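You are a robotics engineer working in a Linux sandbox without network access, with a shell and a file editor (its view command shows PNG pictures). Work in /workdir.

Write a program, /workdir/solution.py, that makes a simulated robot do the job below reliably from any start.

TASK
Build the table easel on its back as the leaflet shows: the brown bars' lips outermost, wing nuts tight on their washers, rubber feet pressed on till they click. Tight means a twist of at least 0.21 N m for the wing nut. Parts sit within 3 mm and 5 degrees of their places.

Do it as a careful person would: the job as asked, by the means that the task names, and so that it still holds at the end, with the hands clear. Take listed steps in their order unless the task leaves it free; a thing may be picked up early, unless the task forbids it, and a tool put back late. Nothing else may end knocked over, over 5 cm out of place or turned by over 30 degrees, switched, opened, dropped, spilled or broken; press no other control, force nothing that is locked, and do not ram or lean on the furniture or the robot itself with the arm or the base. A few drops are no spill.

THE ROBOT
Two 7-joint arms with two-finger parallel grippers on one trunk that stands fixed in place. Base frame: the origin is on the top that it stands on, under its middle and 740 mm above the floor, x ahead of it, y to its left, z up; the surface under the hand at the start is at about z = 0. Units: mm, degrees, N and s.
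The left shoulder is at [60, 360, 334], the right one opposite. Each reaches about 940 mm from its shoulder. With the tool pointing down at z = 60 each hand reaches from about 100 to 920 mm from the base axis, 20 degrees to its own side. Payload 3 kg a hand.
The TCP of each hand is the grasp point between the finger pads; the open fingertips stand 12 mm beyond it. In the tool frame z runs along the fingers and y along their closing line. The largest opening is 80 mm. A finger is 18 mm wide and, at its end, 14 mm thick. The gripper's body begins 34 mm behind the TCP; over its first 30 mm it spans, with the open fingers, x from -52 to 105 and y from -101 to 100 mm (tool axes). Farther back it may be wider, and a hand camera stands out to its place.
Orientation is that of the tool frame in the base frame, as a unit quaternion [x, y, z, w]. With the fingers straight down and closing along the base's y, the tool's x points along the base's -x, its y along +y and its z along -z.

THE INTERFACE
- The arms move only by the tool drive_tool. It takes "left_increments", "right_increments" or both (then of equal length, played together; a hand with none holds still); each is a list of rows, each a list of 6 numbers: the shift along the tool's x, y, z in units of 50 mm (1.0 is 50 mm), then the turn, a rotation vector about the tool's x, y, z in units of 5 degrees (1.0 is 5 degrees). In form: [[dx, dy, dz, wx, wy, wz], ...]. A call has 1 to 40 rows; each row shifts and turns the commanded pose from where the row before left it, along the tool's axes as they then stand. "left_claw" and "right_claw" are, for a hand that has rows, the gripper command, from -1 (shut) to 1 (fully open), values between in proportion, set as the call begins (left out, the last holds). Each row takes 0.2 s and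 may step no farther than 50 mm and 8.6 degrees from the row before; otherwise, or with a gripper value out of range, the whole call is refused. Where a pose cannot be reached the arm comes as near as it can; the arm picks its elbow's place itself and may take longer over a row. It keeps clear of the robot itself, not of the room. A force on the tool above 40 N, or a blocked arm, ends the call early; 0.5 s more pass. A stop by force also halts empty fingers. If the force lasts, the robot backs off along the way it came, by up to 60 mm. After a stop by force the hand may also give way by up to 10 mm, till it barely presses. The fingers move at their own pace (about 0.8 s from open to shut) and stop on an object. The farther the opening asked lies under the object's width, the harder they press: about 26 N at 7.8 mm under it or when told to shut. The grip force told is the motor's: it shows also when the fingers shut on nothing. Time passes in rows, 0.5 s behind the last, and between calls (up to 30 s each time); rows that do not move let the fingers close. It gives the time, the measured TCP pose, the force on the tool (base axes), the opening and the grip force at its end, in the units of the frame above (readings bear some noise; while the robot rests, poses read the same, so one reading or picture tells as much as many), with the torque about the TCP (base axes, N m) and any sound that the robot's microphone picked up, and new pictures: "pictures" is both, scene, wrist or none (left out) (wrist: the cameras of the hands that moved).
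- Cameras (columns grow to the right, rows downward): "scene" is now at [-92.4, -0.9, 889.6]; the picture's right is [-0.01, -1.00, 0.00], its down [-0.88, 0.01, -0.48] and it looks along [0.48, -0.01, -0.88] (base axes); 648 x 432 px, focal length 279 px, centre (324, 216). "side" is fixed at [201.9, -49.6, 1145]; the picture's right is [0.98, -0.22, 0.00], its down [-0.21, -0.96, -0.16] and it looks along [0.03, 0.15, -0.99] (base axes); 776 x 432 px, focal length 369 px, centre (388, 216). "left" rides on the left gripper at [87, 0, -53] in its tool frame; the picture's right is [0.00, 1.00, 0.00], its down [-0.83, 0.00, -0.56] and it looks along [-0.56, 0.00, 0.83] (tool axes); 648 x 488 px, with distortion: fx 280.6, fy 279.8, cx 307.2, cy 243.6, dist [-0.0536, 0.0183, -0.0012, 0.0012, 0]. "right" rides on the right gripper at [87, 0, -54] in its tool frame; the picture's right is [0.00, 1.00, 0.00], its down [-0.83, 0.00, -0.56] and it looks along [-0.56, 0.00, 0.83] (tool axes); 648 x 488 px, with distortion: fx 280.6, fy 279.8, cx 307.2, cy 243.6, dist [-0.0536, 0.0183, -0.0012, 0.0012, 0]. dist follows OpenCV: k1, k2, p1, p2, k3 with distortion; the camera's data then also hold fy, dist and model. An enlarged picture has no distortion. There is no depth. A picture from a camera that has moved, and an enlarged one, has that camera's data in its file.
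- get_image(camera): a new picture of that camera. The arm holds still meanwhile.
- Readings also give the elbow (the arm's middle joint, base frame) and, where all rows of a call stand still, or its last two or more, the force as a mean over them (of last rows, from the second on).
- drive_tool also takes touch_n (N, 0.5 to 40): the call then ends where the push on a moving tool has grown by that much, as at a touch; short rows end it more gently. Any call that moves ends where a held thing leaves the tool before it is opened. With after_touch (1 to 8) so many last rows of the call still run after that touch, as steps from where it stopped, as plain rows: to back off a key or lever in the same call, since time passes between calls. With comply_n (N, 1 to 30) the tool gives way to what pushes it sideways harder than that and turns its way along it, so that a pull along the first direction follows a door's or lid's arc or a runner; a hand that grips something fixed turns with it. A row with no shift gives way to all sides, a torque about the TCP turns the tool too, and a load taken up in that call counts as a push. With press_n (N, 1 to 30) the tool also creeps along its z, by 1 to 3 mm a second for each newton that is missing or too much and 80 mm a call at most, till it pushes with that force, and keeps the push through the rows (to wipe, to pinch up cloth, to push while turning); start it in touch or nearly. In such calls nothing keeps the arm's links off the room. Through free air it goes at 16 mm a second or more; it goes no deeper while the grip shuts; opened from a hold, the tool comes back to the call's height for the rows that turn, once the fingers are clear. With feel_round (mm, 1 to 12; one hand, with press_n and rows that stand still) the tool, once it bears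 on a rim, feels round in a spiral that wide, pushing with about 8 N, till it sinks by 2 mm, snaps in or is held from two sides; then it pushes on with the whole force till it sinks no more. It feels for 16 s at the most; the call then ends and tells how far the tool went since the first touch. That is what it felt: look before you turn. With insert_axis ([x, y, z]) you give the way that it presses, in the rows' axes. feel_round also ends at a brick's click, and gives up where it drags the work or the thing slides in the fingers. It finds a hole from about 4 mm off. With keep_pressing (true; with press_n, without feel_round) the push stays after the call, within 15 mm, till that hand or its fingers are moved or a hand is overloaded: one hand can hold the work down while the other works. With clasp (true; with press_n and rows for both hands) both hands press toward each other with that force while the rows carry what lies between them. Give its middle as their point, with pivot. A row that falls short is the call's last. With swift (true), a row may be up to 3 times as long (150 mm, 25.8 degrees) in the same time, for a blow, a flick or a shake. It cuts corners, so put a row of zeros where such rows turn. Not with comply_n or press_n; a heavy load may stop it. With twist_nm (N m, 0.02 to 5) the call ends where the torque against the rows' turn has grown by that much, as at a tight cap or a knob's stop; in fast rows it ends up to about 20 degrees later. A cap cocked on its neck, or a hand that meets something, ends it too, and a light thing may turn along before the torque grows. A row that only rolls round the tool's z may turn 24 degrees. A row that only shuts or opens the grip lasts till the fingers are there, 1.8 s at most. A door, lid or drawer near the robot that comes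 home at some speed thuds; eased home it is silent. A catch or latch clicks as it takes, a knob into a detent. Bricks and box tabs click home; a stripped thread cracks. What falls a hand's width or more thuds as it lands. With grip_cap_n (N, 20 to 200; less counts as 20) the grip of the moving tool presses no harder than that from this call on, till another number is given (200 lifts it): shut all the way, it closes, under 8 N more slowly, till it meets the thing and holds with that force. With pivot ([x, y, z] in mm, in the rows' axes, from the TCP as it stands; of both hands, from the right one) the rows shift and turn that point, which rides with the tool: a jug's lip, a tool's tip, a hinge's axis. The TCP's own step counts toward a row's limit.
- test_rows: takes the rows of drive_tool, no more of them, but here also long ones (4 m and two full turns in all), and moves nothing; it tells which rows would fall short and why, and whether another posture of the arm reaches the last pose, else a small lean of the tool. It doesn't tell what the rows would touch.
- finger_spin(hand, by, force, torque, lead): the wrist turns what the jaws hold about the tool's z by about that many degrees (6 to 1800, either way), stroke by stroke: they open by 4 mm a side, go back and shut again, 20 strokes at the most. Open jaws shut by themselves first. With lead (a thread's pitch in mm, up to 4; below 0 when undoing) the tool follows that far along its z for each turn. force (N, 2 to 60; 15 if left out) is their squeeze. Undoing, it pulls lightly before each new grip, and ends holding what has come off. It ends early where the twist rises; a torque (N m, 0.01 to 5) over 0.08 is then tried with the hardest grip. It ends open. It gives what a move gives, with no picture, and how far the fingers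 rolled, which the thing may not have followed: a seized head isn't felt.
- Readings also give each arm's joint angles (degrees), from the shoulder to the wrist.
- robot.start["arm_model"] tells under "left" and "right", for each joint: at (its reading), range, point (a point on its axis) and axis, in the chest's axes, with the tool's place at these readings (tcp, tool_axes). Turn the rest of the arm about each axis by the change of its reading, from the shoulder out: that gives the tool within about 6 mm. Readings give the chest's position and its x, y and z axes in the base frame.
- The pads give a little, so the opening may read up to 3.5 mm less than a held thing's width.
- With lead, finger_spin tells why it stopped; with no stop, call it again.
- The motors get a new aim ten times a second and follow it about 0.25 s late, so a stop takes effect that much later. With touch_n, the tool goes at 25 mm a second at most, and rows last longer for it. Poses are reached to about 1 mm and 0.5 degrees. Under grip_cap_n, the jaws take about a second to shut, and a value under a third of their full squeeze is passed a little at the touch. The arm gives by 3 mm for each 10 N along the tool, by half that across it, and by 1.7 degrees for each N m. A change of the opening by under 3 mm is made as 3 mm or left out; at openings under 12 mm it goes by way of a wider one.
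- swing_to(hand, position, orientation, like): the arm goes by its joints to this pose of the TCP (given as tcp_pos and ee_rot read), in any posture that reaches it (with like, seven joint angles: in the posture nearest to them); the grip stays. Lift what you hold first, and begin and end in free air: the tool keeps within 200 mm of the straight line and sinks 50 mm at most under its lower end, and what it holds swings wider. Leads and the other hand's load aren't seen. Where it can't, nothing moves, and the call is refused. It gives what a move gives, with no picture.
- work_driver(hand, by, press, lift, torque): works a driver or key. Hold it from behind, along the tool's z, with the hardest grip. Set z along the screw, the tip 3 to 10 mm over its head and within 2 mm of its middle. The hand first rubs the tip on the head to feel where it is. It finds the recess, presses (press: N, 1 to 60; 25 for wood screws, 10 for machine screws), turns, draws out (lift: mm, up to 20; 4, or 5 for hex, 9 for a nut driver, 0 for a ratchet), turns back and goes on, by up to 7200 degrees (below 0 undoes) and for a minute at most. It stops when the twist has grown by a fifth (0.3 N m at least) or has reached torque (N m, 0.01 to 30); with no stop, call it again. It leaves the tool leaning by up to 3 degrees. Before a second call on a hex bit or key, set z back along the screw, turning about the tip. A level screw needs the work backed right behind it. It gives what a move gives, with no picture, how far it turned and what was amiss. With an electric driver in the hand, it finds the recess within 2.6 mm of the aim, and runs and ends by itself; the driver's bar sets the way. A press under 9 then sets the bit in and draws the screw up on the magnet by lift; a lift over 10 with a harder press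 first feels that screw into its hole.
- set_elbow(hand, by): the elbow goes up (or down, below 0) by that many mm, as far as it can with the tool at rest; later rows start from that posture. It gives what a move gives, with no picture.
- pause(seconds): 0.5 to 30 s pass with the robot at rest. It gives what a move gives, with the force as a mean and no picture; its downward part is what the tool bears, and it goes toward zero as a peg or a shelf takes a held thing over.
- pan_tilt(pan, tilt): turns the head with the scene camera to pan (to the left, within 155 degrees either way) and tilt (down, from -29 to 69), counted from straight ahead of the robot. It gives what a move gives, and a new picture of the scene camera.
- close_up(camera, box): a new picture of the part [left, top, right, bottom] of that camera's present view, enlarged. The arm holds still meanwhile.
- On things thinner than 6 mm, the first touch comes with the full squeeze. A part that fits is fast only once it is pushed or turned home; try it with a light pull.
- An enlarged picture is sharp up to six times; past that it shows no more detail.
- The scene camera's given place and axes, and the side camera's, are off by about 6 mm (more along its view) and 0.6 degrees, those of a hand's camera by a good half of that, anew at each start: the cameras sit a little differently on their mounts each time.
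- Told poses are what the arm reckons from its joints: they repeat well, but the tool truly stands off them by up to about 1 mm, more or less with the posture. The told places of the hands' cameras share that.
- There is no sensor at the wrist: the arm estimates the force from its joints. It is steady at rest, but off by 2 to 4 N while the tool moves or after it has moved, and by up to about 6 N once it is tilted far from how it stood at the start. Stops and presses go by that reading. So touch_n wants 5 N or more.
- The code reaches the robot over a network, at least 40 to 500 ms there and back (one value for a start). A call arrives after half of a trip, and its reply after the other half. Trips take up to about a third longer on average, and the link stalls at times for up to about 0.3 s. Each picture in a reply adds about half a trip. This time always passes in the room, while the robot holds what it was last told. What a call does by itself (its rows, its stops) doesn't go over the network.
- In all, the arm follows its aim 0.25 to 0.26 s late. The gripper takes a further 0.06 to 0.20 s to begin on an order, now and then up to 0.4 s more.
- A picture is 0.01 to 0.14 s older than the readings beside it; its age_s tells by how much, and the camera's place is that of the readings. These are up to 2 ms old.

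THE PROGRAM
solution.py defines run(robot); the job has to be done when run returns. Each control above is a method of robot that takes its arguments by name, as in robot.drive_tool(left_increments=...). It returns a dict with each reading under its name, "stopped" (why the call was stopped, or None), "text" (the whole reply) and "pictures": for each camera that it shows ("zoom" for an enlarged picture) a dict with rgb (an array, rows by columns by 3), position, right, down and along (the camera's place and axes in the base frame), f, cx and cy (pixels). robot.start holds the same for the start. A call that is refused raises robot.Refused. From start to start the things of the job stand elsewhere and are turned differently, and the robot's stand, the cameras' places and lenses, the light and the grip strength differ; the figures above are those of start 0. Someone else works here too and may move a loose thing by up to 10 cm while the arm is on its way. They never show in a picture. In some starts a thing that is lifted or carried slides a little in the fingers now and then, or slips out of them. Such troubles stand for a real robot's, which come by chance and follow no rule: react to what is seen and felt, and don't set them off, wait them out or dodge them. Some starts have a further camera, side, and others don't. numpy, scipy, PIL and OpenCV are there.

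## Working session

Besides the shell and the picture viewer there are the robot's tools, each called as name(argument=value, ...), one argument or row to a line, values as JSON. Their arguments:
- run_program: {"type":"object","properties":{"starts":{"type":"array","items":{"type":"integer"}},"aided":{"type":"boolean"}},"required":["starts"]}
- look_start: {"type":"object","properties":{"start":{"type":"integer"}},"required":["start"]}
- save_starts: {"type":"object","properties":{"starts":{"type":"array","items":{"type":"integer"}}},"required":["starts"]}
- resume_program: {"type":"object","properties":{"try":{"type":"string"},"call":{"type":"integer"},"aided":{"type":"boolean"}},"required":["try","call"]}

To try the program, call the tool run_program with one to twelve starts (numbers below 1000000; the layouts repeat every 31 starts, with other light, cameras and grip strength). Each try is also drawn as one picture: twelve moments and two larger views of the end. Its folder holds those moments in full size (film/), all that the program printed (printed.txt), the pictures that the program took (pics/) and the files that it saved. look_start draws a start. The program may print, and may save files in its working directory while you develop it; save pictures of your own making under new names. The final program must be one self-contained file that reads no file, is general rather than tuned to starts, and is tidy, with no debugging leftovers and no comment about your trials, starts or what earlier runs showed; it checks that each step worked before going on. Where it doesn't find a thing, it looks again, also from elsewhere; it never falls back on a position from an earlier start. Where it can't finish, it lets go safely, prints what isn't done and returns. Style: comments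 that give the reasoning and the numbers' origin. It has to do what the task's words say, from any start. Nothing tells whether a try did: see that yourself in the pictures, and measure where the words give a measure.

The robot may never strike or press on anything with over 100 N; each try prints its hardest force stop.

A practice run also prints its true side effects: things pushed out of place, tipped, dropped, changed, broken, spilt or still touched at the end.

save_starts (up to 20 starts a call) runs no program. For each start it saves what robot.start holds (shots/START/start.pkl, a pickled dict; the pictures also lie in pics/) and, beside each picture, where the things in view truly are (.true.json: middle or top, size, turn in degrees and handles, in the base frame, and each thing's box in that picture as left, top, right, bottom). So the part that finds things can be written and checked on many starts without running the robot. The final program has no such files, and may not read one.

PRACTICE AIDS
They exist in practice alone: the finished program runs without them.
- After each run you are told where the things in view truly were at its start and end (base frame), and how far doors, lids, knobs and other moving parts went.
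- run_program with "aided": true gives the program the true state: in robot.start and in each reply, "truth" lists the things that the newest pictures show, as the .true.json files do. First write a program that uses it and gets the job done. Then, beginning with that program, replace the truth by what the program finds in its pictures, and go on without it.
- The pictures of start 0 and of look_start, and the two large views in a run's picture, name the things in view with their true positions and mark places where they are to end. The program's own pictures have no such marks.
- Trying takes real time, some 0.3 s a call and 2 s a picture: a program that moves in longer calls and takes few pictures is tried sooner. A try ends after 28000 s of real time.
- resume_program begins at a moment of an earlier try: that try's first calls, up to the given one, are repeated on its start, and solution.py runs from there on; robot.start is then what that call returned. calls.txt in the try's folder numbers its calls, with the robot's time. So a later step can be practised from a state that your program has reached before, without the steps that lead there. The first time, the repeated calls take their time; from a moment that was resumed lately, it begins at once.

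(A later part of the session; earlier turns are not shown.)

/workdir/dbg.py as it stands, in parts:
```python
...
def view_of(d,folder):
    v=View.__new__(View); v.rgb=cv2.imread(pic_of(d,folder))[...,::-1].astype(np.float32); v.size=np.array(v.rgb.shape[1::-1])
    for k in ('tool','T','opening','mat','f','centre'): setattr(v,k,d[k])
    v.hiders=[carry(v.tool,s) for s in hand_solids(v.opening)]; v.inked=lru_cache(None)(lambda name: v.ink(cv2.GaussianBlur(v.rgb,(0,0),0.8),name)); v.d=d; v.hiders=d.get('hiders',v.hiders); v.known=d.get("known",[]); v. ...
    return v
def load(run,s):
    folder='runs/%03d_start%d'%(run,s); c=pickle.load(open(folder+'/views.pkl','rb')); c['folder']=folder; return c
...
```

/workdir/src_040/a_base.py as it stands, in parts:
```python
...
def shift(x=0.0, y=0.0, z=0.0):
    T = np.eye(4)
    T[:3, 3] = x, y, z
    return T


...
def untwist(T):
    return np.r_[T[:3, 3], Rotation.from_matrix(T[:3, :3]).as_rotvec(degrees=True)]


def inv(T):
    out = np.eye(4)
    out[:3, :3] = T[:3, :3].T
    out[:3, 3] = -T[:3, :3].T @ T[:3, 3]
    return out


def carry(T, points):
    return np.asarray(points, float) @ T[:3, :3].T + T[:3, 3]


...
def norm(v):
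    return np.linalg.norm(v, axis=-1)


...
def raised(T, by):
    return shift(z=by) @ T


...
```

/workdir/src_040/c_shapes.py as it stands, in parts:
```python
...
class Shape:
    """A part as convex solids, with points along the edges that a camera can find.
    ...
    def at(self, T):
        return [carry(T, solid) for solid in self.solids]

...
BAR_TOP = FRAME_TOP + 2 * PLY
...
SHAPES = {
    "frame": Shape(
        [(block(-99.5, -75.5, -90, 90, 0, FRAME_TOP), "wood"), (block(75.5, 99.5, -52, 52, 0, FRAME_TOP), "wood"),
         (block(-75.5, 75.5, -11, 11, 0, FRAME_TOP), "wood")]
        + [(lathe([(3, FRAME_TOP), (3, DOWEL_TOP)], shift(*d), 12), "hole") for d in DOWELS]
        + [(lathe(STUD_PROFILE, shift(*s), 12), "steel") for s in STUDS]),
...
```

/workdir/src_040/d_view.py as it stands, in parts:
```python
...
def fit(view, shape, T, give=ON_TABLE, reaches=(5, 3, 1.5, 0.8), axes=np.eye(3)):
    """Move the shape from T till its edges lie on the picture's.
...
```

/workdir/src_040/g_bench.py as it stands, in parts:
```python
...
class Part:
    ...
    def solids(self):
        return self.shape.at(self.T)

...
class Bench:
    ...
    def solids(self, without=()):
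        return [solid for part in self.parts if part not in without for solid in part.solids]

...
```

View /workdir/pics/a.png

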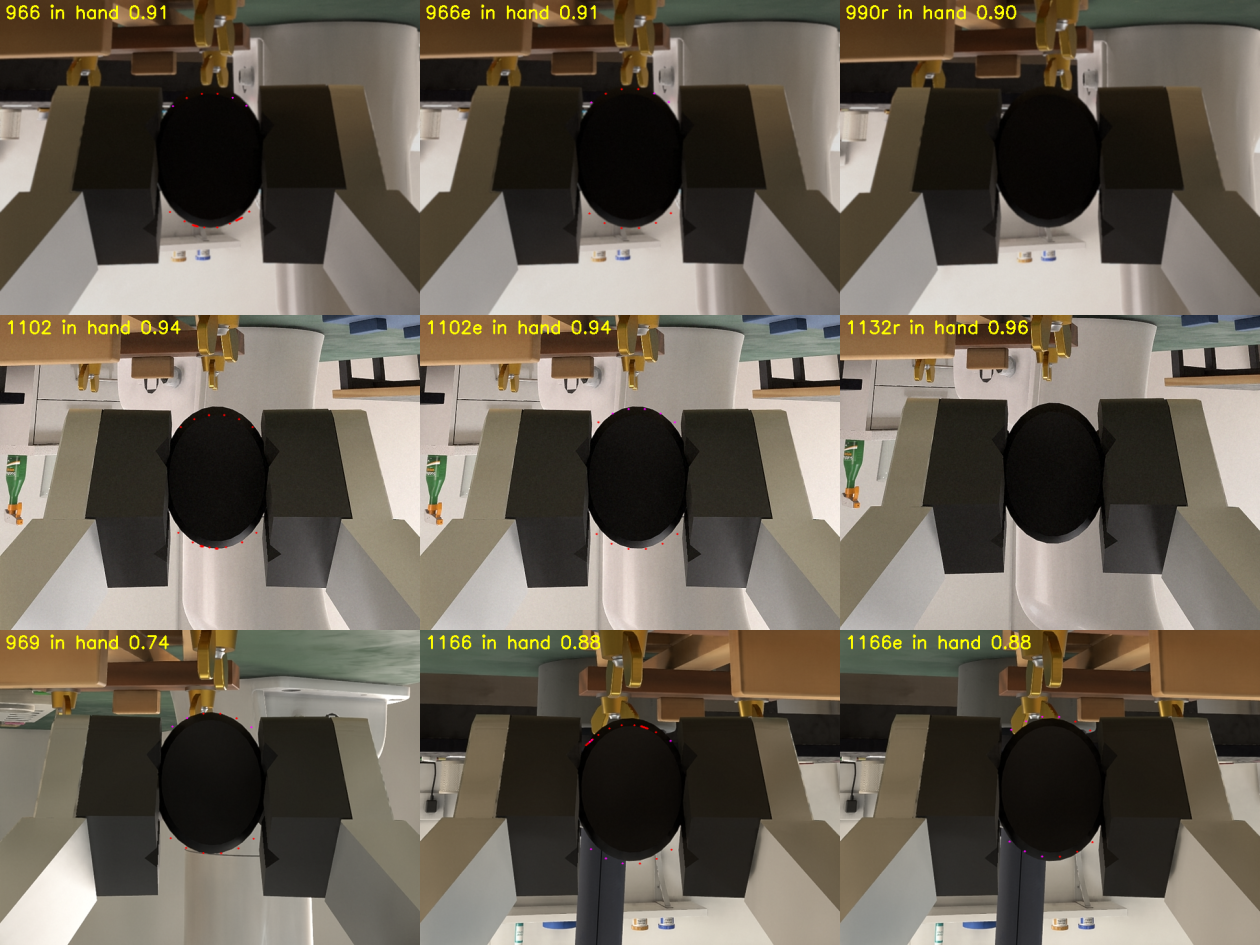

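```bash
cd /workdir && ./sp 040 303 896 905 230; ./sp 040 303 924 927 230;  ./sp 040 303 945 948 230; echo; ./sp 040 303 330 338 300; ./sp 040 303 357 362 300; echo; ./sp 040 295 326 334 400; echo; ./sp 040 288 787 792 300; grep -n "passed its limit" runs/040_start301/spy.txt | cut -c1-330
```

```text
896 1344.7 close_up {camera: right,box: [237,234,381,342]} | r pNone FNone MNone oNone q[] 
897 1347.0 {right_claw: -0.52,right: 8x} | r p[180.4,69.6,82.1] F[1.3,-0.1,2.3] M[0.08,0.36,0.17] o18.1 q[45,15,26,147,-19,21,-33] 
898 1348.6 {touch_n: 7,right: 5x} | r p[180.4,70.1,59.2] F[1.2,0.4,2] M[-0.06,0.2,0.23] o18.1 q[47,19,23,146,-24,18,-30] 
899 1351.2 {twist_nm: 0.5,right_claw: -1,right: 9x} | r p[180.1,70.2,58.9] F[0.8,0,3.3] M[0.16,0.36,0.23] o11.9 q[73,17,1,147,-1,16,76] 
900 1354.7 {right_claw: -0.52,right: 14x} | r p[179.8,70,81.6] F[1.8,-2.1,0.7] M[0.22,0.1,0.16] o18.9 q[41,16,29,147,-22,21,-88] 
901 1356.5 {touch_n: 7,right: 5x} | r p[180.9,69.6,61.9] F[1,-1.8,2] M[0.17,0.08,0.18] o18.9 q[44,19,26,146,-27,19,-85]  / stopped in row 5 (right hand): the force on the tool changed by as much as was asked; the commanded pose no
902 1359.5 {twist_nm: 0.5,right_claw: -1,right: 11x} | r p[181,70.1,61.5] F[2.8,-2.1,4.7] M[0.21,0.2,0.2] o11.1 q[83,17,-7,147,7,17,70] 
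903 1363.5 {right_claw: -0.52,right: 14x} | r p[180,70.2,81] F[2.4,-1,2.8] M[0.05,0.11,0.16] o18.9 q[52,14,20,147,-15,20,-94] 
904 1365.3 {touch_n: 7,right: 5x} | r p[180,70.1,62] F[1.1,-2,1.9] M[0.17,0.17,0.24] o18.9 q[54,18,18,146,-18,18,-91]  / stopped in row 5 (right hand): the force on the tool changed by as much as was asked; the commanded pose now 
905 1366.2 {left_claw: -0.37,left: 1x} | l p[340.3,214.8,28.5] F[2,-0.1,1.8] M[0.15,0.19,0.08] o25.1 q[-9,19,24,154,39,37,-160] 
924 1399.9 close_up {camera: right,box: [232,230,379,340]} | r pNone FNone MNone oNone q[] 
925 1401.8 {right_claw: -0.52,right: 6x} | r p[181.6,69.9,80] F[0.3,-1.7,1.7] M[0.13,0.07,0.15] o18.9 q[42,16,28,146,-21,21,-89] 
926 1403.5 {touch_n: 7,right: 5x} | r p[181.7,70.4,62] F[1.7,-2,1.8] M[0.21,0.2,0.01] o18.9 q[45,19,25,146,-25,19,-86]  / stopped in row 5 (right hand): the force on the tool changed by as much as was asked; the commanded pose now
927 1404.5 {left_claw: -0.37,left: 1x} | l p[341,215.2,28.1] F[1.7,0,2.6] M[0.17,0.1,-0.06] o25.1 q[-9,19,24,154,40,36,-161] 
945 1435.7 close_up {camera: right,box: [238,231,381,338]} | r pNone FNone MNone oNone q[] 
946 1437.5 {right_claw: -0.52,right: 6x} | r p[181.4,69.8,80.3] F[0.8,-2,4.3] M[0.17,0.04,0.18] o18.9 q[47,15,24,147,-18,21,-92] 
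947 1439.3 {touch_n: 7,right: 5x} | r p[180.2,70.2,61.8] F[1.6,-0.2,1.1] M[-0.03,0.1,0.06] o18.9 q[49,18,21,146,-22,18,-88]  / stopped in row 5 (right hand): the force on the tool changed by as much as was asked; the commanded pos
948 1440.8 {left_claw: -0.37,left: 1x} | l p[340.6,215.3,28.5] F[2.1,0,0.2] M[0.06,0.25,0.06] o25.1 q[-9,19,24,154,40,36,-160] 

330 swing_to {hand: left,position: [281.53,245.5,99.77],orientation: [0.8,-0.58,-0.11,-0.1],like: [-78.87,56.42,93.62,168.05,-75.8,74.87,-166.25]} REFUSED it found no way there; nothing moved
331 398.7 test_rows {left: 4x} | l pNone FNone MNone oNone q[] every row is in reach
332 401.4 {left: 4x} | l p[312.5,188.9,103.2] F[1.4,-0.2,0] M[0.04,-0.01,-0.07] o16.7 q[-86,18,106,170,-50,23,-201] 
333 402.6 pause {seconds: 0.6} 
334 402.6 close_up {camera: left,box: [235,303,379,412]} | l pNone FNone MNone oNone q[] 
335 402.6 close_up {camera: left,box: [254,224,362,306]} | l pNone FNone MNone oNone q[] 
336 403.7 {left: 1x} | l p[312.6,189,79.7] F[0.8,-0.4,0.9] M[0.22,0.08,0.36] o16.7 q[-68,8,91,170,-38,13,-209] left hand out of reach,approached as far as the arm can: row 1 (row 1: the arm would meet the robots body; short by 10.0 mm and 0.0 degrees) / 
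337 404.6 {left: 2x} | l p[312.4,188.9,90.2] F[1.8,0.1,0.1] M[0.08,0.24,0.01] o16.7 q[-80,12,101,170,-45,18,-205] 
338 404.6 test_rows {left: 2x} | l pNone FNone MNone oNone q[] every row is in reach
357 swing_to {hand: left,position: [308.7,371.32,101.24],orientation: [0.92,-0.34,-0.17,-0.05],like: [-110.14,32.53,101.11,167.23,-56.85,57.46,-175.24]} REFUSED it found no way there; nothing moved
358 swing_to {hand: left,position: [277.94,191.56,103.24],orientation: [0.88,-0.46,-0.01,-0.05],like: [-88.36,23.39,111.77,172.32,-59.34,31.79,-154.81]} REFUSED it found no way there; nothing moved
359 413.0 test_rows {left: 4x} | l pNone FNone MNone oNone q[] every row is in reach
360 416.2 {left: 4x} | l p[347.2,277.6,76.5] F[0.6,-0.3,0.6] M[0.19,0.07,0.15] o16.7 q[-86,6,92,172,-35,11,-185] 
361 418.9 {left: 1x} | l p[346.3,277.5,59.6] F[1.8,0.7,0.7] M[0.08,0,0.1] o16.7 q[-147,-4,165,173,3,4,-210] left hand out of reach,approached as far as the arm can: row 1 (row 1: joint 3,4,7 at its end (1 is at the shoulder); short by 12.0 mm and 1.0 degrees) / 
362 420.2 {left: 4x} | l p[347.1,277.3,90.4] F[0.9,0.5,0.6] M[-0.03,0.06,0.04] o16.7 q[-138,6,148,173,-19,12,-196] 

326 527.0 test_rows {left: 4x} | l pNone FNone MNone oNone q[] every row is in reach
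327 531.4 {left: 6x} | l p[312.5,189.2,102.8] F[-1.6,-0.7,0.7] M[-0.07,-0.02,-0.13] o16.6 q[-86,19,105,169,-50,24,8] 
328 532.9 pause {seconds: 0.6} 
329 532.9 close_up {camera: left,box: [240,309,379,413]} | l pNone FNone MNone oNone q[] 
330 532.9 close_up {camera: left,box: [256,230,364,312]} | l pNone FNone MNone oNone q[] 
331 535.6 {left: 1x} | l p[313.6,190,70.2] F[-1.6,-0.2,-0.3] M[-0.11,0.05,-0.27] o16.6 q[-40,4,66,170,-30,9,-5] 
332 536.7 {left: 3x} | l p[313.6,190.1,70.1] F[0.1,0.4,-0.8] M[-0.16,0.22,-0.24] o16.6 q[-40,5,65,170,-30,9,-5]  / stops so far: 1 / stopped in row 1 (left hand): the arm was blocked (arm near the robots body); 
333 538.0 {left: 2x} | l p[314.1,189.8,90.1] F[0.7,-0.1,0.3] M[-0.22,0.22,-0.3] o16.6 q[-82,11,104,170,-41,17,2]  / stops so far: 1
334 538.0 test_rows {left: 4x} | l pNone FNone MNone oNone q[] every row is in reach

787 swing_to {hand: left,position: [309.25,183.7,100.23],orientation: [-0.71,0.71,0,0],like: [-76.48,30.33,93.72,167.06,-66.15,33.89,-190.28]} REFUSED it found no way there; nothing moved
788 1234.3 test_rows {left: 4x} | l pNone FNone MNone oNone q[] left hand would fall short: row 3,4 (row 3: the arm would meet the robots body; short by 6.0 mm and 1.0 degrees; another posture of the arm reaches the last pose)
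789 1234.3 test_rows {left: 4x} | l pNone FNone MNone oNone q[] every row is in reach
790 1238.7 {left: 9x} | l p[309.6,183.4,78.7] F[-3.1,-1.2,-2.1] M[0.14,-0.16,-0.1] o21.8 q[-65,8,89,170,-38,13,-208] 
791 1239.7 {left: 1x} | l p[309.3,183.6,78.4] F[-3.3,-1,-2.4] M[0.15,-0.19,-0.1] o21.8 q[-65,8,89,170,-38,13,-208] left hand out of reach,approached as far as the arm can: row 1 (row 1: the arm would meet the robots body; short by 28.0 mm and 0.0 degrees) / 
792 1240.9 {left: 2x} | l p[308.9,183.6,89.4] F[-1.5,0.2,-3.8] M[0.11,-0.08,-0.25] o21.8 q[-77,12,100,170,-45,18,-204] 
473:473 693.8 drive_tool {'touch_n': 6, 'left_increments': '6x'} | l p[299.1, 79.9, 14.0] F[2.5, 0.1, -3.6] M[-0.03, 0.23, 0.09] o21.6 q[20, 23, 17, 154, -53, 8, -91] left joints allow a turn about the tool's z of: [130.0, -300.0] / stops so far: 1, the hardest at 40 N / stopped in row 6 (left hand): the force on the tool passed
```

```bash
cd /workdir && sed -n 1,148p src/b_arm.py; sed -n 60,134p src/e_space.py; ./lg 040 303 300 365 140 | grep -E "fetch|move|STEP|TROUBLE";  ./lg 040 295 300 365 140 | grep -E "fetch|move|STEP|TROUBLE"; ./lg 040 288 640 800 140 | grep -E "fetch|move|STEP|TROUBLE"
```

```text
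# ---------------------------------------------------------------- the arms
# Link lengths and joint ranges are those of robot.start["arm_model"], put in Denavit-Hartenberg
# form (a, d, alpha). A joint reading r stands for the angle SIGN * r + ZERO.

SHOULDER = {"left": np.array([60.0, 360, 334]), "right": np.array([60.0, -360, 334])}
SIGN = {"left": np.array([-1, 1, -1, -1, -1, -1, -1]), "right": np.array([1, 1, 1, -1, 1, -1, 1])}
ZERO = {"left": np.array([0, 0, 0, 0, 0, 180, -45]), "right": np.array([0, 0, 0, 0, 0, 180, 45])}
LINKS = np.array([turn("x", alpha) @ shift(a, 0, d) for a, d, alpha in [
    (0, 0, 0), (0, 0, -90), (0, 316, 90), (82.5, 0, 90), (-82.5, 384, -90), (0, 0, 90), (88, 0, 90)]])
TOOL = {"left": flat(0, 0, 207, -135), "right": flat(0, 0, 207, 135)}
RANGE = np.array([[-164, 164], [-99, 99], [-164, 164], [-174, -6], [-164, 164], [1, 213], [-164, 164]])

# Balls (x, y, z, radius) that fill the seven links and the hand, each in its own frame.
BALLS = [
    [(0, -70, 0, 58), (0, -30, 0, 60), (0, 0, -70, 60), (0, 0, -120, 60), (0, 0, -170, 60)],
    [(0, 0, 30, 60), (0, 0, 70, 58), (0, -70, 0, 58), (0, -120, 0, 58), (0, -170, 0, 58)],
    [(0, 0, -60, 55), (0, 0, -100, 60), (80, 55, 0, 55), (80, 20, 0, 55)],
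    [(0, 0, 20, 55), (0, 0, 55, 55), (-80, 95, 0, 58), (-80, 60, 0, 55)],
    [(0, 0, -260, 56), (0, 0, -220, 55), (0, 50, -180, 42), (0, 80, -130, 30), (0, 88, -80, 30), (0, 35, 0, 50), (0, 78, 0, 50)],
    [(0, 0, 5, 50), (86, 35, 0, 47), (86, -10, 0, 47)],
    [(0, 0, 70, 46), (35, 35, 82, 30), (55, 55, 84, 25)],
    [(0, y, z, 24) for y in (-80, -48, -16, 16, 48, 80) for z in (-54, -86)]
    + [(88, 0, -63, 21), (55, 0, -80, 14), (-40, 0, -62, 23)],
]
BALL_LINK = np.array([i for i, link in enumerate(BALLS) for _ in link])
BALL_AT = np.array([ball for link in BALLS for ball in link], float)
# What never moves: the two arms' plinths, and the camera's post between them with its clamp.
# To the touch, and to test_rows, a plinth is a drum that is wider than it looks.
DRUM_RADIUS, DRUM_TOP = 100, 160
PLINTHS = np.array([(60 + x, side + y, z, r) for side in (360, -360) for x, y, z, r in [
    (0, 0, 35, 74), (-60, 45, 20, 60), (-60, -45, 20, 60), (-70, 0, 65, 62)]], float)
POST = np.array([(0, 0, 25, 48), (0, 0, 70, 42), (40, 0, 110, 30), (-5, 0, 115, 36), (-70, 0, 120, 38)]
                + [(-10 - 0.25 * rise, 0, 150 + rise, 26) for rise in range(0, 760, 38)], float)


def link_frames(hand, q):
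    """Frames of the seven links and of the tool for the postures q: (n, 8, 4, 4)."""
    q = np.radians(np.atleast_2d(q))
    joints = np.zeros(q.shape + (4, 4))
    joints[..., 0, 0] = joints[..., 1, 1] = np.cos(q)
    joints[..., 1, 0] = np.sin(q)
    joints[..., 0, 1] = -joints[..., 1, 0]
    joints[..., 2, 2] = joints[..., 3, 3] = 1
    steps, frames = LINKS @ joints, np.empty((len(q), 8, 4, 4))
    T = shift(*SHOULDER[hand])
    for i in range(7):
        T = frames[:, i] = T @ steps[:, i]
    frames[:, 7] = T @ TOOL[hand]
    return frames


def solve_arm(hand, T):
    """All postures that reach T, in closed form for every third degree of the last joint.

    The last joint fixes the wrist centre, whose distance from the shoulder gives the elbow's bend;
    the forearm lies square to the sixth axis (two ways), and the shoulder follows (two ways).
    """
    def dot(a, b):
        return (a * b).sum(-1, keepdims=True)

    x7, y7, z7, centre = (T @ inv(TOOL[hand]))[:3].T
    q7 = np.radians(np.repeat(np.arange(-162, 163, 3.0), 4))[:, None]
    wrist_way = np.resize([1, 1, -1, -1], len(q7))[:, None]
    shoulder_way = np.resize([1, -1], len(q7))[:, None]
    x6, z6 = np.cos(q7) * x7 - np.sin(q7) * y7, np.sin(q7) * x7 + np.cos(q7) * y7
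    reach = centre - 88 * x6 - SHOULDER[hand]
    upper, fore, offset = 316, 384, 82.5
    a, b = upper * fore - offset ** 2, offset * (upper + fore)
    with np.errstate(invalid="ignore", divide="ignore"):
        spare = dot(reach, reach) - upper ** 2 - fore ** 2 - 2 * offset ** 2
        q4 = -np.arccos(spare / 2 / np.hypot(a, b)) - np.arctan2(b, a)
        s, c = np.sin(q4), np.cos(q4)
        across, along = upper * s + offset * c - offset, upper * c - offset * s + fore
        u, v = dot(x6, reach), -dot(z7, reach)
        q6 = np.arctan2(u, v) + wrist_way * np.arccos(along / np.hypot(u, v))
        z5, x5 = np.sin(q6) * x6 - np.cos(q6) * z7, np.cos(q6) * x6 + np.sin(q6) * z7
        x4 = (reach - along * z5) / across
        q5 = np.arctan2(dot(x4, z6), dot(x4, x5))
        z3, x3 = s * x4 + c * z5, c * x4 - s * z5
        q2 = shoulder_way * np.arccos(z3[:, 2:])
        q1 = np.arctan2(shoulder_way * z3[:, 1:2], shoulder_way * z3[:, :1])
        x2 = np.c_[np.cos(q2) * np.cos(q1), np.cos(q2) * np.sin(q1), -np.sin(q2)]
        q3 = np.arctan2(dot(x3, np.c_[-np.sin(q1), np.cos(q1), 0 * q1]), dot(x3, x2))
        q = np.degrees(np.c_[q1, q2, q3, q4, q5, q6, q7])
        q[:, 5] = (q[:, 5] + 70) % 360 - 70
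    return q[((q >= RANGE[:, 0]) & (q <= RANGE[:, 1])).all(1)]


def glide(hand, q, poses):
    """The postures that rows through these poses lead to: the arm moves its joints the least it can."""
    path = [np.array(q, float)]
    frames = link_frames(hand, q)[0]
    for T in [T for A, B in zip([frames[7]] + list(poses), poses) for T in between(A, B, 25, 8)]:
        for _ in range(6):
            axes, arms = frames[:7, :3, 2], frames[7, :3, 3] - frames[:7, :3, 3]
            J = np.r_[np.cross(axes, arms).T / 200, axes.T]     # 200 mm weigh as much as a radian
            R = T[:3, :3] @ frames[7, :3, :3].T
            miss = np.r_[(T[:3, 3] - frames[7, :3, 3]) / 200, (R - R.T)[[2, 0, 1], [1, 2, 0]] / 2]
            step = np.degrees(J.T @ np.linalg.solve(J @ J.T + 1e-3 * np.eye(6), miss))
            path.append(path[-1] + step / max(1, abs(step).max() / 10))
            frames = link_frames(hand, path[-1])[0]
            if abs(step).max() < 10 and norm(J @ np.radians(step) - miss) < 0.005:
                break
        else:
            path.append(RANGE[:, 1] + 1.0)      # by a singular posture the joints would race; that counts as out of range
        if ((path[-1] < RANGE[:, 0]) | (path[-1] > RANGE[:, 1])).any():
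            break


def awkwardness(q):
    """0 for a plain elbow-up posture; grows with twisted links, a long reach and near the joints' ends."""
    room = np.minimum(q - RANGE[:, 0], RANGE[:, 1] - q)
    wanted = np.array([20, 12, 20, 11, 20, 15, 15])
    return (6 * (np.maximum(0, 1 - room / wanted) ** 2).sum(-1) + (np.maximum(0, q[..., 3] + 95) / 25) ** 2
            + (q[..., 2] / 50) ** 2 + (q[..., 4] / 70) ** 2 + (q[..., 0] / 130) ** 2)


def shakiness(q):
    """A further cost for fine work near singular postures, where the joints race and the tool strays by some mm."""
    frames = link_frames("left", q)
    axes = frames[:, :7, :3, 2]
    J = np.concatenate([np.cross(axes, frames[:, 7:, :3, 3] - frames[:, :7, :3, 3]) / 200, axes], -1)
    return (np.maximum(0, 0.16 - np.linalg.svd(J, compute_uv=False)[:, -1]) / 0.025) ** 2


def arm_balls(frames):
    """The centres (n, m, 3) of an arm's balls."""
    F = frames[:, BALL_LINK]
    return (F[..., :3, :3] @ BALL_AT[:, :3, None])[..., 0] + F[..., :3, 3]


def off_drums(points):
    beside = np.hypot(points[..., 0] - 60, abs(points[..., 1]) - 360) - DRUM_RADIUS
    return np.where(points[..., 2] > DRUM_TOP, np.hypot(np.maximum(beside, 0), points[..., 2] - DRUM_TOP), beside)


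def arms_apart(hand, path, beside):
    """Least distance between an arm in any of these postures and the other in the posture beside."""
    return gap(arm_balls(link_frames(hand, path)), BALL_AT[:, 3], arm_balls(link_frames(OTHER[hand], beside)), BALL_AT[:, 3]).min()


def gap(a, ra, b, rb):
    """Least distance between two sets of balls, for each posture."""
    squares = (a * a).sum(-1)[..., None] + (b * b).sum(-1)[..., None, :] - 2 * a @ np.swapaxes(b, -1, -2)
    return (np.sqrt(np.maximum(squares, 0)) - ra[:, None] - rb).min((-2, -1))


    def plus(self, solids, margin=1):
        heights = self.heights.copy()
        for corners in solids:
            cells = corners[:, :2] - MAP_CORNER
            low = np.clip(cells.min(0) - margin - 2, 0, MAP_SIZE - 1).astype(int)
            high = np.clip(cells.max(0) + margin + 3, low + 1, MAP_SIZE).astype(int)
            top = np.uint8(np.clip(np.ceil(corners[:, 2].max() - 0.01), 0, 255))
            window = heights[low[0]:high[0], low[1]:high[1]]
            np.maximum(window, stencil(window.shape, [cells - low], margin) * top, out=window)
        return Space(heights, self.tall)

    def height(self, points):
        cells = np.clip((points[..., :2] - MAP_CORNER + 0.5).astype(int), 0, MAP_SIZE - 1)
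        return self.heights[cells[..., 0], cells[..., 1]]

    def off_tall(self, points):
        """How far, at least, each point is from all tall things. The drums' places are sure, so they need 6 mm less room."""
        apart = off_drums(points) + 6
        for faces in self.tall:
            apart = np.minimum(apart, (points @ faces[:, :3].T + faces[:, 3]).max(-1))
        return apart

    def headroom(self, poses, points, margin=10):
        """For each pose, how high these points of it stand over what is under them; -1000 by a tall thing."""
        poses = np.reshape(poses, (-1, 4, 4))
        placed = points @ poses[:, :3, :3].transpose(0, 2, 1) + poses[:, None, :3, 3]
        room = (placed[..., 2] - self.height(placed)).min(1)
        return np.where(self.off_tall(placed).min(1) > margin, room, -1e3)

    def admits(self, hand, q, beside=None, slack=0):
        """Which postures keep the arm off itself, the other arm (in the posture beside) and the room.

        The gaps are those from which on the robot's own guard lets an arm pass; a little nearer it still may.
        """
        q = np.atleast_2d(q)
        balls, radii = arm_balls(link_frames(hand, q)), BALL_AT[:, 3]
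        other = arm_balls(link_frames(OTHER[hand], parked_posture(OTHER[hand]) if beside is None else beside))
        root, moving, outer, links = BALL_LINK < 2, BALL_LINK > 1, BALL_LINK > 3, (BALL_LINK > 1) & (BALL_LINK < 7)
        return (((q >= RANGE[:, 0]) & (q <= RANGE[:, 1])).all(1)
                & (gap(balls[:, outer], radii[outer], balls[:, root], radii[root]) > 24 - slack)
                & ((off_drums(balls[:, moving]) - radii[moving]).min(1) > 10 - slack)
                & (gap(balls[:, moving], radii[moving], POST[:, :3], POST[:, 3]) > 12 - slack)
                & (gap(balls[:, moving], radii[moving], other, radii) > 44 - slack)
                & ((self.off_tall(balls[:, links]) - radii[links]).min(1) > 12 - min(slack, 4))
                & ((balls[:, links, 2] - radii[links] - self.height(balls[:, links])).min(1) > 15 - min(slack, 4)))

    def postures(self, hand, T, beside=None, slack=0):
        """Up to five admitted postures that reach T, plainest first and no two alike."""
        q = solve_arm(hand, T)
        q = q[awkwardness(q) < MOST_AWKWARD]
        cost = awkwardness(q) + shakiness(q)
        q = q[cost.argsort()][:(cost < MOST_AWKWARD).sum()]
        unlike = []
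        while len(q) and len(unlike) < 14:
            unlike.append(q[0])
            q = q[abs(q - q[0]).max(1) > 11]
        return np.array(unlike)[self.admits(hand, unlike, beside, slack)][:5] if unlike else q

    def takes(self, tool, opening):
        """Whether there is room for a hand."""
        return self.headroom(tool, hand_points(round(opening)))[0] > -0.1

    def plan(self, hand, poses, key=-1, beside=None, slack=0):
        """A plan for rows through these poses, with the posture chosen at poses[key]; or None."""
        key %= len(poses)
        best = None
        for start in self.postures(hand, poses[key], beside, slack):
            if best and best.cost < awkwardness(start) + shakiness(start)[0] + 0.7:
                break
            path = np.vstack([glide(hand, start, poses[:key][::-1])[::-1], glide(hand, start, poses[key + 1:])])
            cost = (awkwardness(path) + shakiness(path)).max()
            if cost < (best.cost if best else MOST_AWKWARD) and self.admits(hand, path, beside, slack).all():
                best = Plan(hand, list(poses), path, cost, slack)
        return best
310 376 STEP washer 2
310 376 fetch washer 2 left [243.05 -144.36 17.8] costs 0.0 0.3 5.3
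336 404 TROUBLE the left arm fell short or met something
361 419 TROUBLE the left arm fell short or met something
306 499 STEP washer 2
306 499 fetch washer 2 left [243.49 -193.77 17.8] costs 0.0 0.3 5.2
332 537 TROUBLE the left arm fell short or met something
342 552 STEP washer 2
342 552 fetch washer 2 right [417.11 196.92 0.8] costs 0.0 0.2 0.2
664 1134 TROUBLE the left arm found no way
791 1240 TROUBLE the left arm fell short or met something
```

```bash
cd /workdir && for f in runs/03[4-6]*/log.txt runs/040*/log.txt; do awk -v f=$f '/ STEP /{st=$4" "$5" "$6} / move | fetch /{last=$3" "$4" "$5; ln=$1} /slipped out/{print substr(f,6,12), $1, "|", st, "|", last}' $f; done | awk -F'|' '{print}' | grep -E "move frame" ; echo; for f in runs/03[4-6]*/log.txt runs/040*/log.txt; do awk '/ move | fetch /{last=$3" "$4; n[last]++} /slipped out/{s[last]++} END{for(k in n) print k, n[k], s[k]+0}' $f; done | awk '{k=$1" "$2; n[k]+=$3; s[k]+=$4} END{for(k in n) print k, n[k], s[k]}' | sort; grep -n "RESTS" -A8 src/c_shapes.py | head -40; grep -n '"stud"' -B1 -A3 src/c_shapes.py
```

```text
034_start192 492 | nut 2  | move frame right
035_start218 71 | mast   | move frame left
035_start218 972 | foot 2  | move frame right
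035_start225 62 | mast   | move frame right
035_start232 402 | washer 1  | move frame right
036_start266 152 | first leg  | move frame left
040_start300 553 | nut 2  | move frame right

fetch first 57 5
fetch foot 94 3
fetch ledge 47 1
fetch mast 58 1
fetch nut 207 9
fetch second 49 2
fetch top 46 1
fetch washer 197 3
move bar 8 0
move foot 31 0
move frame 250 7
move ledge 5 1
move leg 17 0
move nut 98 4
move topple 52 0
113:RESTS = {**dict.fromkeys(("frame", "board", "washer"), [np.eye(4)]),
114-         **dict.fromkeys(("mast", "leg"), [np.eye(4), turn("x", 90)]),
115-         "ledge": [turn("x", roll) for roll in (0, -90, 90, 129)], "bar": [turn("x", roll) for roll in (0, -90, 90, 143)],
116-         "nut": [np.eye(4), turn("x", 114), turn("y", 47), turn("x", 180), *[turn("x", 99) @ turn("z", roll) for roll in (10.6, -10.6)]],
117-         "foot": [np.eye(4), turn("y", 87), turn("y", 180)]}
118-TENT = np.array(block(0, 193, -210, 210, 0, 0)[::2] + [(130, y, 265) for y in (-210, 210)])    # a leaflet, stood up
119-
120-
121-def hand_solids(opening):
105-                   + [(block(x - 5, x + 5, y - 13, y + 13, BOARD_TOP, z), None) for x, y, z in PERCHES]),
106:    "stud": Shape([(lathe(STUD_PROFILE, sides=16), "steel")], [(shift(z=STUD_TOP), 2, "rim")]),
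107-}
108-STICKS = ("mast", "leg", "ledge", "bar")
109-WOOD = ("frame",) + STICKS
```

```bash
cd /workdir && cat dbg.py; sed -n 1,130p src/c_shapes.py | head -100
```

```text
import pickle,glob,json,os,time
exec(''.join(open(f).read() for f in sorted(glob.glob('src/*.py'))))
np.set_printoptions(precision=2,suppress=True,linewidth=200)
def overlay(view,items,k=1,reach=1.0):
    im=cv2.resize(view.rgb.astype(np.uint8)[...,::-1].copy(),None,fx=k,fy=k,interpolation=cv2.INTER_CUBIC)
    for shape,T in items:
        P,found,n,sc,w=find_edges(view,shape,T,reach); P=shape.point[P]
        for p,f,ww in zip(view.project(carry(T,P)),found,w):
            cv2.circle(im,tuple(((p+.5)*k*8-4).astype(int)),8,(0,0,255) if ww>.3 else (255,0,255),-1,cv2.LINE_AA,3)
    return im
def grid(ims,cols,out='pics/a.png',w=None):
    if w: ims=[cv2.resize(i,(w,w*3//4),interpolation=cv2.INTER_AREA) for i in ims]
    ims=list(ims)
    while len(ims)%cols: ims.append(ims[0]*0)
    cv2.imwrite(out,np.vstack([np.hstack(ims[i:i+cols]) for i in range(0,len(ims),cols)]))


LEVEL=1
def note(*a,level=1):
    if level<=LEVEL: print(*a)
def tag(*a,**k): pass
@lru_cache(None)
def pic_index(folder):
    ns=[int(l.split()[0]) for l in open(folder+'/spy.txt') if ' close_up ' in l[:30] and 'REFUSED' not in l]
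    return dict(zip(ns,sorted(glob.glob(folder+'/pics/*_zoom.png'),key=lambda f:int(os.path.basename(f).split('_')[0]))))
def pic_of(d,folder):
    return pic_index(folder)[d['n']]
KIND={'frame':'frame','leg':'leg','mast':'mast','ledge':'ledge','bar':'bar','washer':'washer','nut':'nut','foot':'foot','board':'board'}
def true_parts(s):
    import lay
    return [(t['name'].split()[-1],np.array(t['centre']),t['yaw'],t['tilt']) for t in lay.truth(s%31) if t['name'].split()[-1] in KIND]
def view_of(d,folder):
    v=View.__new__(View); v.rgb=cv2.imread(pic_of(d,folder))[...,::-1].astype(np.float32); v.size=np.array(v.rgb.shape[1::-1])
    for k in ('tool','T','opening','mat','f','centre'): setattr(v,k,d[k])
    v.hiders=[carry(v.tool,s) for s in hand_solids(v.opening)]; v.inked=lru_cache(None)(lambda name: v.ink(cv2.GaussianBlur(v.rgb,(0,0),0.8),name)); v.d=d; v.hiders=d.get('hiders',v.hiders); v.known=d.get("known",[]); v.screens=d.get("screens",[]); v.blob=d.get('blob')
    return v
def load(run,s):
    folder='runs/%03d_start%d'%(run,s); c=pickle.load(open(folder+'/views.pkl','rb')); c['folder']=folder; return c
def old_views(s):
    c=pickle.load(open(f'runs/023_start{s}/cap.pkl','rb')); FX=pickle.load(open('seat023.pkl','rb')); out=[]
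    for d in c['survey']:
        T=d['told']; pic=dict(rgb=d['rgb'],f=d['f'][0],cx=d['centre'][0]+.5,cy=d['centre'][1]+.5,right=T[:3,0],down=T[:3,1],along=T[:3,2])
        v=View(pic,d['tool'][:3,3],d['opening'],MOUNT@FX[s,d['hand']],None); v.who=d['hand']; out.append(v)
    for v in out: v.mat=mat_colour([u for u in out if u.who==v.who][-1].rgb)
    return out

# ---------------------------------------------------------------- the parts
# Sizes are those of the kit, measured in the hand cameras' pictures. Every part has z up and its
# origin on its underside, midway between its holes.

class Shape:
    """A part as convex solids, with points along the edges that a camera can find.

    solids: (corners, ink), with no ink for mere bulk; rings: (pose, radius, ink within), rims that
    face along the pose's z.
    """

    def __init__(self, solids, rings=()):
        self.solids = [np.array(corners, float) for corners, _ in solids]
        self.inks = [ink for _, ink in solids]
        self.colour = self.inks[0]
        self.corners = np.vstack(self.solids)
        self.middle = (self.corners.min(0) + self.corners.max(0)) / 2
        self.radius = norm(self.corners - self.middle).max()
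        self.holes = np.array([T[:3, 3] for T, _, ink in rings if ink == "hole"])
        self.slender = np.ptp(self.corners[:, 0]) > 4 * np.ptp(self.corners[:, 1])
        self.faces, rows = [], []
        for index, corners in enumerate(self.solids):
            hull = ConvexHull(corners)
            self.faces.append(np.unique(hull.equations.round(5), axis=0))
            normal = hull.equations[:, :3]
            for i, j in [(i, j) for i, near in enumerate(hull.neighbors) for j in near if i < j]:
                if self.inks[index] and normal[i] @ normal[j] < 0.9999:
                    a, b = corners[np.intersect1d(hull.simplices[i], hull.simplices[j])]
                    count = int(min(norm(b - a) / 2, 5) + norm(b - a) / 12 + 0.6)
                    lower, upper = sorted((normal[i], normal[j]), key=lambda face: face[2])
                    rows += [(a + (b - a) * (k + 0.5) / count, (b - a) / norm(b - a), upper, lower,
                              index, self.inks[index]) for k in range(count)]
        for (T, radius, ink), angle in itertools.product(rings, range(0, 360, 15)):
            out, along, up = (T @ turn("z", angle))[:3, :3].T
            rows.append((T[:3, 3] + radius * out, along, up, -out, -1, ink))
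        self.point, self.along, self.face_a, self.face_b, self.solid, self.ink = map(np.array, zip(*rows))
        self.brim = (self.face_a[:, 2] > 0.99) & (abs(self.face_b[:, 2]) < 0.01) & (self.ink == "wood")
        self.cloud = np.vstack([self.point, self.corners])

    def at(self, T):
        return [carry(T, solid) for solid in self.solids]

    def resting(self, T=np.eye(4)):
        """The pose in which the part, turned by T, rests on z = 0 with its middle over the origin."""
        return shift(*-carry(T, self.middle)[:2], -carry(T, self.corners)[:, 2].min()) @ T


def block(x0, x1, y0, y1, z0, z1):
    return list(itertools.product((x0, x1), (y0, y1), (z0, z1)))


def lathe(profile, T=np.eye(4), sides=24):
    """Corners of a round solid about T's z axis; profile lists (radius, height)."""
    angles = np.arange(sides) * 2 * np.pi / sides
    return carry(T, [(r * np.cos(a), r * np.sin(a), z) for r, z in profile for a in angles])


FRAME_TOP, PLY = 14.0, 12.0                 # thickness of the frame, and of the sticks and bars
STUD_TOP, DOWEL_TOP = 50.0, 22.0
BAR_TOP = FRAME_TOP + 2 * PLY
DOWELS = np.array([(-87.5, 0), (87.5, 0)])  # the frame's x runs from the long cross bar to the short one
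STUDS = np.array([(-87.5, 75), (-87.5, -75), (87.5, 37), (87.5, -37)])
LEG_SPAN = norm(STUDS[2] - STUDS[0])
PEG_ROOT, PEG_TIP = -LEG_SPAN / 2 - 55, -LEG_SPAN / 2 - 69
WASHER_THICK, NUT_BOSS, NUT_SPAN, FOOT_LONG = 1.6, 8.0, 31, 20.0
BOARD_TOP, PERCH_TOP = 9.0, 17.0
PERCHES = np.array([(x, -48, PERCH_TOP) for x in (-78, -26, 26, 78)])       # where the washers lie on the board
STUD_PROFILE = [(3, 39), (3, STUD_TOP - 1.3), (2, STUD_TOP)]


def drilled(solids, span):
    return Shape(solids, [(shift(side * span / 2, 0, PLY), 3.55, "hole") for side in (1, -1)])


def lipped(half, span, lip_half, lip_top):
    """A brown bar; its pale lip stands along the edge at +y."""
    return drilled([(block(-half, half, -12, 12, 0, PLY), "wood"),
                    (block(-lip_half, lip_half, 4, 12, PLY, lip_top), "pale")], span)


def wing(side):
    outline = [(5, 1.6), (11, 4), (16.1, 10.3), (15.2, 16), (13.6, 17.7), (9.2, 17.7), (4.7, 8)]
    return [(side * x, y, z) for x, z in outline for y in (-1.5, 1.5)]


SHAPES = {
    "frame": Shape(
        [(block(-99.5, -75.5, -90, 90, 0, FRAME_TOP), "wood"), (block(75.5, 99.5, -52, 52, 0, FRAME_TOP), "wood"),
         (block(-75.5, 75.5, -11, 11, 0, FRAME_TOP), "wood")]
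        + [(lathe([(3, FRAME_TOP), (3, DOWEL_TOP)], shift(*d), 12), "hole") for d in DOWELS]
        + [(lathe(STUD_PROFILE, shift(*s), 12), "steel") for s in STUDS]),
    "mast": drilled([(block(-102.5, 162.5, -10, 10, 0, PLY) + block(177.5, 177.5, -5, 5, 0, PLY)[:4], "wood")], 175),
    "leg": drilled([(block(PEG_ROOT, LEG_SPAN / 2 + 18, -9, 9, 0, PLY), "wood"),
                    (lathe([(5, PEG_TIP), (5, PEG_ROOT)], shift(z=PLY / 2) @ turn("y", 90), 16), "wood")], LEG_SPAN),
    "ledge": lipped(92, 150, 45, 32),
    "bar": lipped(54, 74, 12, 24),
    # A washer's flank mirrors what it lies on, so only its top face shows.
    "washer": Shape([(lathe([(9, WASHER_THICK - 0.05), (9, WASHER_THICK)]), "grey"), (lathe([(4, 0), (4, 1)], sides=4), None)],
                    [(shift(z=WASHER_THICK), 3.3, "rim")]),
```

```bash
cd /workdir && cat > t51.py <<'EOF'
from dbg import *
import dbg,sys
dbg.LEVEL=0
R={'w':[],'n':[],'bare':[],'with':[]}
for f in sorted(glob.glob('runs/03[56]*/views.pkl')+glob.glob('runs/040*/views.pkl')):
    run,s=int(f[5:8]),int(f.split('start')[1].split('/')[0]); c=load(run,s)
    steps=[(int(l.split()[0]),l.split()[3]) for l in open(c['folder']+'/log.txt') if ' STEP ' in l]
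    for d in c['views']:
        if d['name']=='on stud' and d['kind']=='washer' and d['T1'] is not None:
            v=view_of(d,c['folder']); v.hiders=v.hiders[:-1]
            T=shift(*d['T1'][:2,3]); S,sup=fit(v,SHAPES['stud'],T,np.array([3,3,0,0,0,0.]),(3,2,1,0.6))
            R['w'].append((round(sup,2),round(norm((S-T)[:2,3]),1),run,s,d['n']))
        if d['name']=='stud' and d['score']>0.6:
            st=[k for n,k in steps if n<=d['n']][-1]
            v=view_of(d,c['folder']); v.hiders=list(v.hiders)+SHAPES['stud'].at(d['T1'])
            W,sup=fit(v,SHAPES['washer'],raised(d['T1'],BAR_TOP),np.array([1.5,1.5,1,0,0,0.]),(2,1,0.6))
            R['bare' if st=='washer' else 'with'].append((round(sup,2),run,s,d['n']))
print(len(R['w']),sorted(R['w'])[:14]); print(sorted(R['w'],key=lambda r:-r[1])[:10])
print(len(R['bare']),sorted(R['bare'])[-10:]); print(len(R['with']),sorted(R['with'])[:14])
EOF
OMP_NUM_THREADS=1 python t51.py 2>&1 | sed 's/np.float64//g'
cat > t52.py <<'EOF'
from dbg import *
import dbg
dbg.LEVEL=0
rows=[]
for f in sorted(glob.glob('runs/03[56]*/views.pkl')+glob.glob('runs/040*/views.pkl')):
    run,s=int(f[5:8]),int(f.split('start')[1].split('/')[0]); c=load(run,s)
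    for d in c['views']:
        if d['name']=='in hand' and d['kind']=='foot':
            v=view_of(d,c['folder']); T=d['T0']; ray=carry(T,(0,0,10))-v.T[:3,3]; ang=np.degrees(np.arccos(abs(ray@T[:3,2])/norm(ray)))
            out=[]
            for b in (0,0.12,0.24,0.36):
                k=min((v.opening+0.8)/18,1); sh=Shape([(SHAPES['foot'].solids[0]*(1+b*(1-k),k,1),'black')])
                W,sup=fit(v,sh,T,np.array((0.7,1,3,2,5,0.)),(2,1,0.6),T[:3,:3]); out.append(sup)
            rows.append((ang,run,s,d['n'],v.opening,*out,d['score'],*untwist(inv(T)@d['T1'])[[0,2,4]]))
rows=np.array(sorted(rows)); np.set_printoptions(threshold=99999)
print(rows[rows[:,0]<30]); far=rows[rows[:,0]>=30]; print(len(far),far[:,5:9].mean(0)); print(far[(abs(far[:,-3:])>(1.5,2,5)).any(1)])
EOF
OMP_NUM_THREADS=1 python t52.py
```

```text
132 [(0.42, (1.9), 40, 281, 472), (0.54, (0.9), 35, 240, 321), (0.65, (0.5), 36, 267, 312), (0.65, (0.7), 35, 240, 377), (0.68, (0.3), 35, 240, 349), (0.68, (0.4), 35, 228, 321), (0.69, (0.2), 40, 303, 433), (0.7, (0.6), 40, 299, 320), (0.71, (0.2), 36, 267, 365), (0.71, (0.4), 35, 232, 499), (0.72, (0.7), 36, 275, 327), (0.73, (0.2), 36, 270, 297), (0.73, (0.3), 35, 231, 304), (0.73, (0.4), 35, 228, 431)]
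[(0.42, (1.9), 40, 281, 472), (0.74, (0.9), 35, 236, 353), (0.54, (0.9), 35, 240, 321), (0.79, (0.9), 36, 264, 425), (0.84, (0.9), 36, 275, 356), (0.83, (0.9), 40, 290, 420), (0.76, (0.9), 40, 295, 399), (0.86, (0.9), 40, 301, 334), (0.81, (0.8), 36, 267, 288), (0.87, (0.8), 40, 297, 370)]
135 [(0.47, 40, 303, 424), (0.48, 35, 228, 359), (0.48, 35, 231, 293), (0.48, 36, 264, 471), (0.48, 40, 303, 301), (0.48, 40, 303, 335), (0.49, 40, 282, 466), (0.5, 35, 228, 391), (0.51, 35, 228, 420), (0.52, 36, 270, 411)]
137 [(0.44, 40, 281, 954), (0.72, 35, 221, 441), (0.88, 35, 232, 710), (0.92, 35, 242, 759), (0.95, 36, 269, 764), (0.95, 40, 279, 769), (0.97, 36, 278, 594), (0.97, 40, 301, 670), (0.98, 35, 227, 788), (0.98, 36, 264, 989), (0.99, 36, 266, 703), (0.99, 36, 270, 845), (0.99, 36, 277, 405), (0.99, 36, 278, 729)]
[[   0.6    40.    288.   1057.     13.8     0.86    0.89    0.84    0.72    0.86   -0.01    1.45   -0.24]
 [   0.74   40.    282.   1046.     13.9     0.8     0.82    0.79    0.68    0.8     0.03    0.96    0.36]
 [   0.83   40.    295.   1081.     13.3     0.97    0.96    0.99    0.74    0.97   -0.12    1.     -1.65]
 [   0.93   40.    288.   1133.     14.1     0.94    0.9     0.89    0.77    0.94   -0.01    0.82   -0.22]
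 [   1.23   36.    277.    868.     13.6     0.77    0.6     0.53    0.59    0.77    0.17   -1.5     3.14]
 [   1.55   40.    300.    969.     13.6     0.74    0.69    0.7     0.7     0.74   -0.      0.54   -0.05]
 [   1.57   40.    300.   1166.     13.6     0.57    0.57    0.49    0.43    0.88   -1.29   -2.18    8.11]
 [   1.57   36.    277.    925.     13.6     0.71    0.61    0.55    0.41    0.71    0.16   -0.8     2.82]
 [   1.58   36.    270.   1017.     13.7     0.74    0.74    0.78    0.62    0.74    0.03    0.68    0.38]
 [   1.79   35.    218.    928.     13.3     0.79    0.79    0.73    0.61    0.55   -0.21   -0.25   -3.22]
 [   1.86   35.    225.    870.     13.3     0.79    0.74    0.67    0.68    0.39   -0.1    -0.3    -1.56]
 [   2.29   40.    297.   1014.     13.9     0.56    0.57    0.58    0.57    0.93    3.58   -3.8   -11.22]
 [   2.35   40.    297.   1149.     13.7     0.59    0.65    0.67    0.51    0.84    2.44    3.09  -10.86]
 [   2.38   40.    297.    990.     13.9     0.53    0.63    0.58    0.55    0.9     3.62   -3.73  -11.07]
 [   2.42   40.    297.    966.     13.9     0.57    0.53    0.62    0.6     0.91    3.71   -3.71  -11.08]
 [   2.52   36.    266.   1264.     13.9     0.74    0.73    0.76    0.59    0.74   -0.01    0.27   -0.23]
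 [   2.55   36.    278.    992.     13.6     0.64    0.64    0.64    0.6     0.86    3.11   -1.91  -10.83]
 [   2.55   35.    221.   1086.     14.2     1.      1.      0.98    0.69    0.81    0.83   -6.93   -2.53]
 [   2.57   36.    278.    850.     13.6     0.62    0.67    0.69    0.63    0.85    2.55    2.87  -11.16]
 [   2.65   40.    305.    904.     14.      0.79    0.67    0.64    0.75    0.79    0.01    0.32    0.19]
 [   2.72   35.    227.   1051.     13.3     0.8     0.85    0.78    0.72    0.67    1.23    4.85  -12.43]
 [   3.     36.    265.   1704.     13.7     0.84    0.72    0.74    0.84    0.84   -0.01    0.5    -0.27]
 [   3.05   35.    227.    917.     13.3     0.96    0.91    0.77    0.6     0.59    5.66   -6.    -17.3 ]
 [   3.06   36.    269.   1037.     13.7     1.      1.      1.      0.84    1.      0.07    0.79    1.03]
 [   3.2    36.    265.   1815.     13.3     0.9     0.84    0.86    0.8     0.9    -0.1     0.99   -1.6 ]
 [   3.26   36.    269.    979.     13.7     1.      1.      0.86    0.79    1.      0.05    1.01    0.7 ]
 [   3.35   35.    228.    958.     13.1     0.86    0.63    0.76    0.7     0.58   -0.11   -0.64   -1.63]
 [   3.37   35.    228.   1029.     13.1     0.72    0.73    0.84    0.8     0.68    1.42    4.71  -12.82]
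 [   3.77   40.    290.    950.     13.7     0.52    0.59    0.58    0.5     0.9    -0.26   -4.01    3.92]
 [   4.05   40.    301.   1102.     13.3     0.62    0.74    0.68    0.58    0.94    4.46   -4.66  -12.56]
 [   4.19   40.    290.   1063.     13.9     0.67    0.68    0.68    0.6     0.67    0.01    0.85    0.09]
 [   4.5    40.    301.   1132.     13.5     0.7     0.74    0.69    0.66    0.96    5.01   -5.3   -13.53]]
49 [0.92 0.93 0.92 0.92]
[[ 89.17  40.   305.   989.    13.8    0.54   0.45   0.57   0.53   0.98   2.87  -0.5  -16.85]]
```

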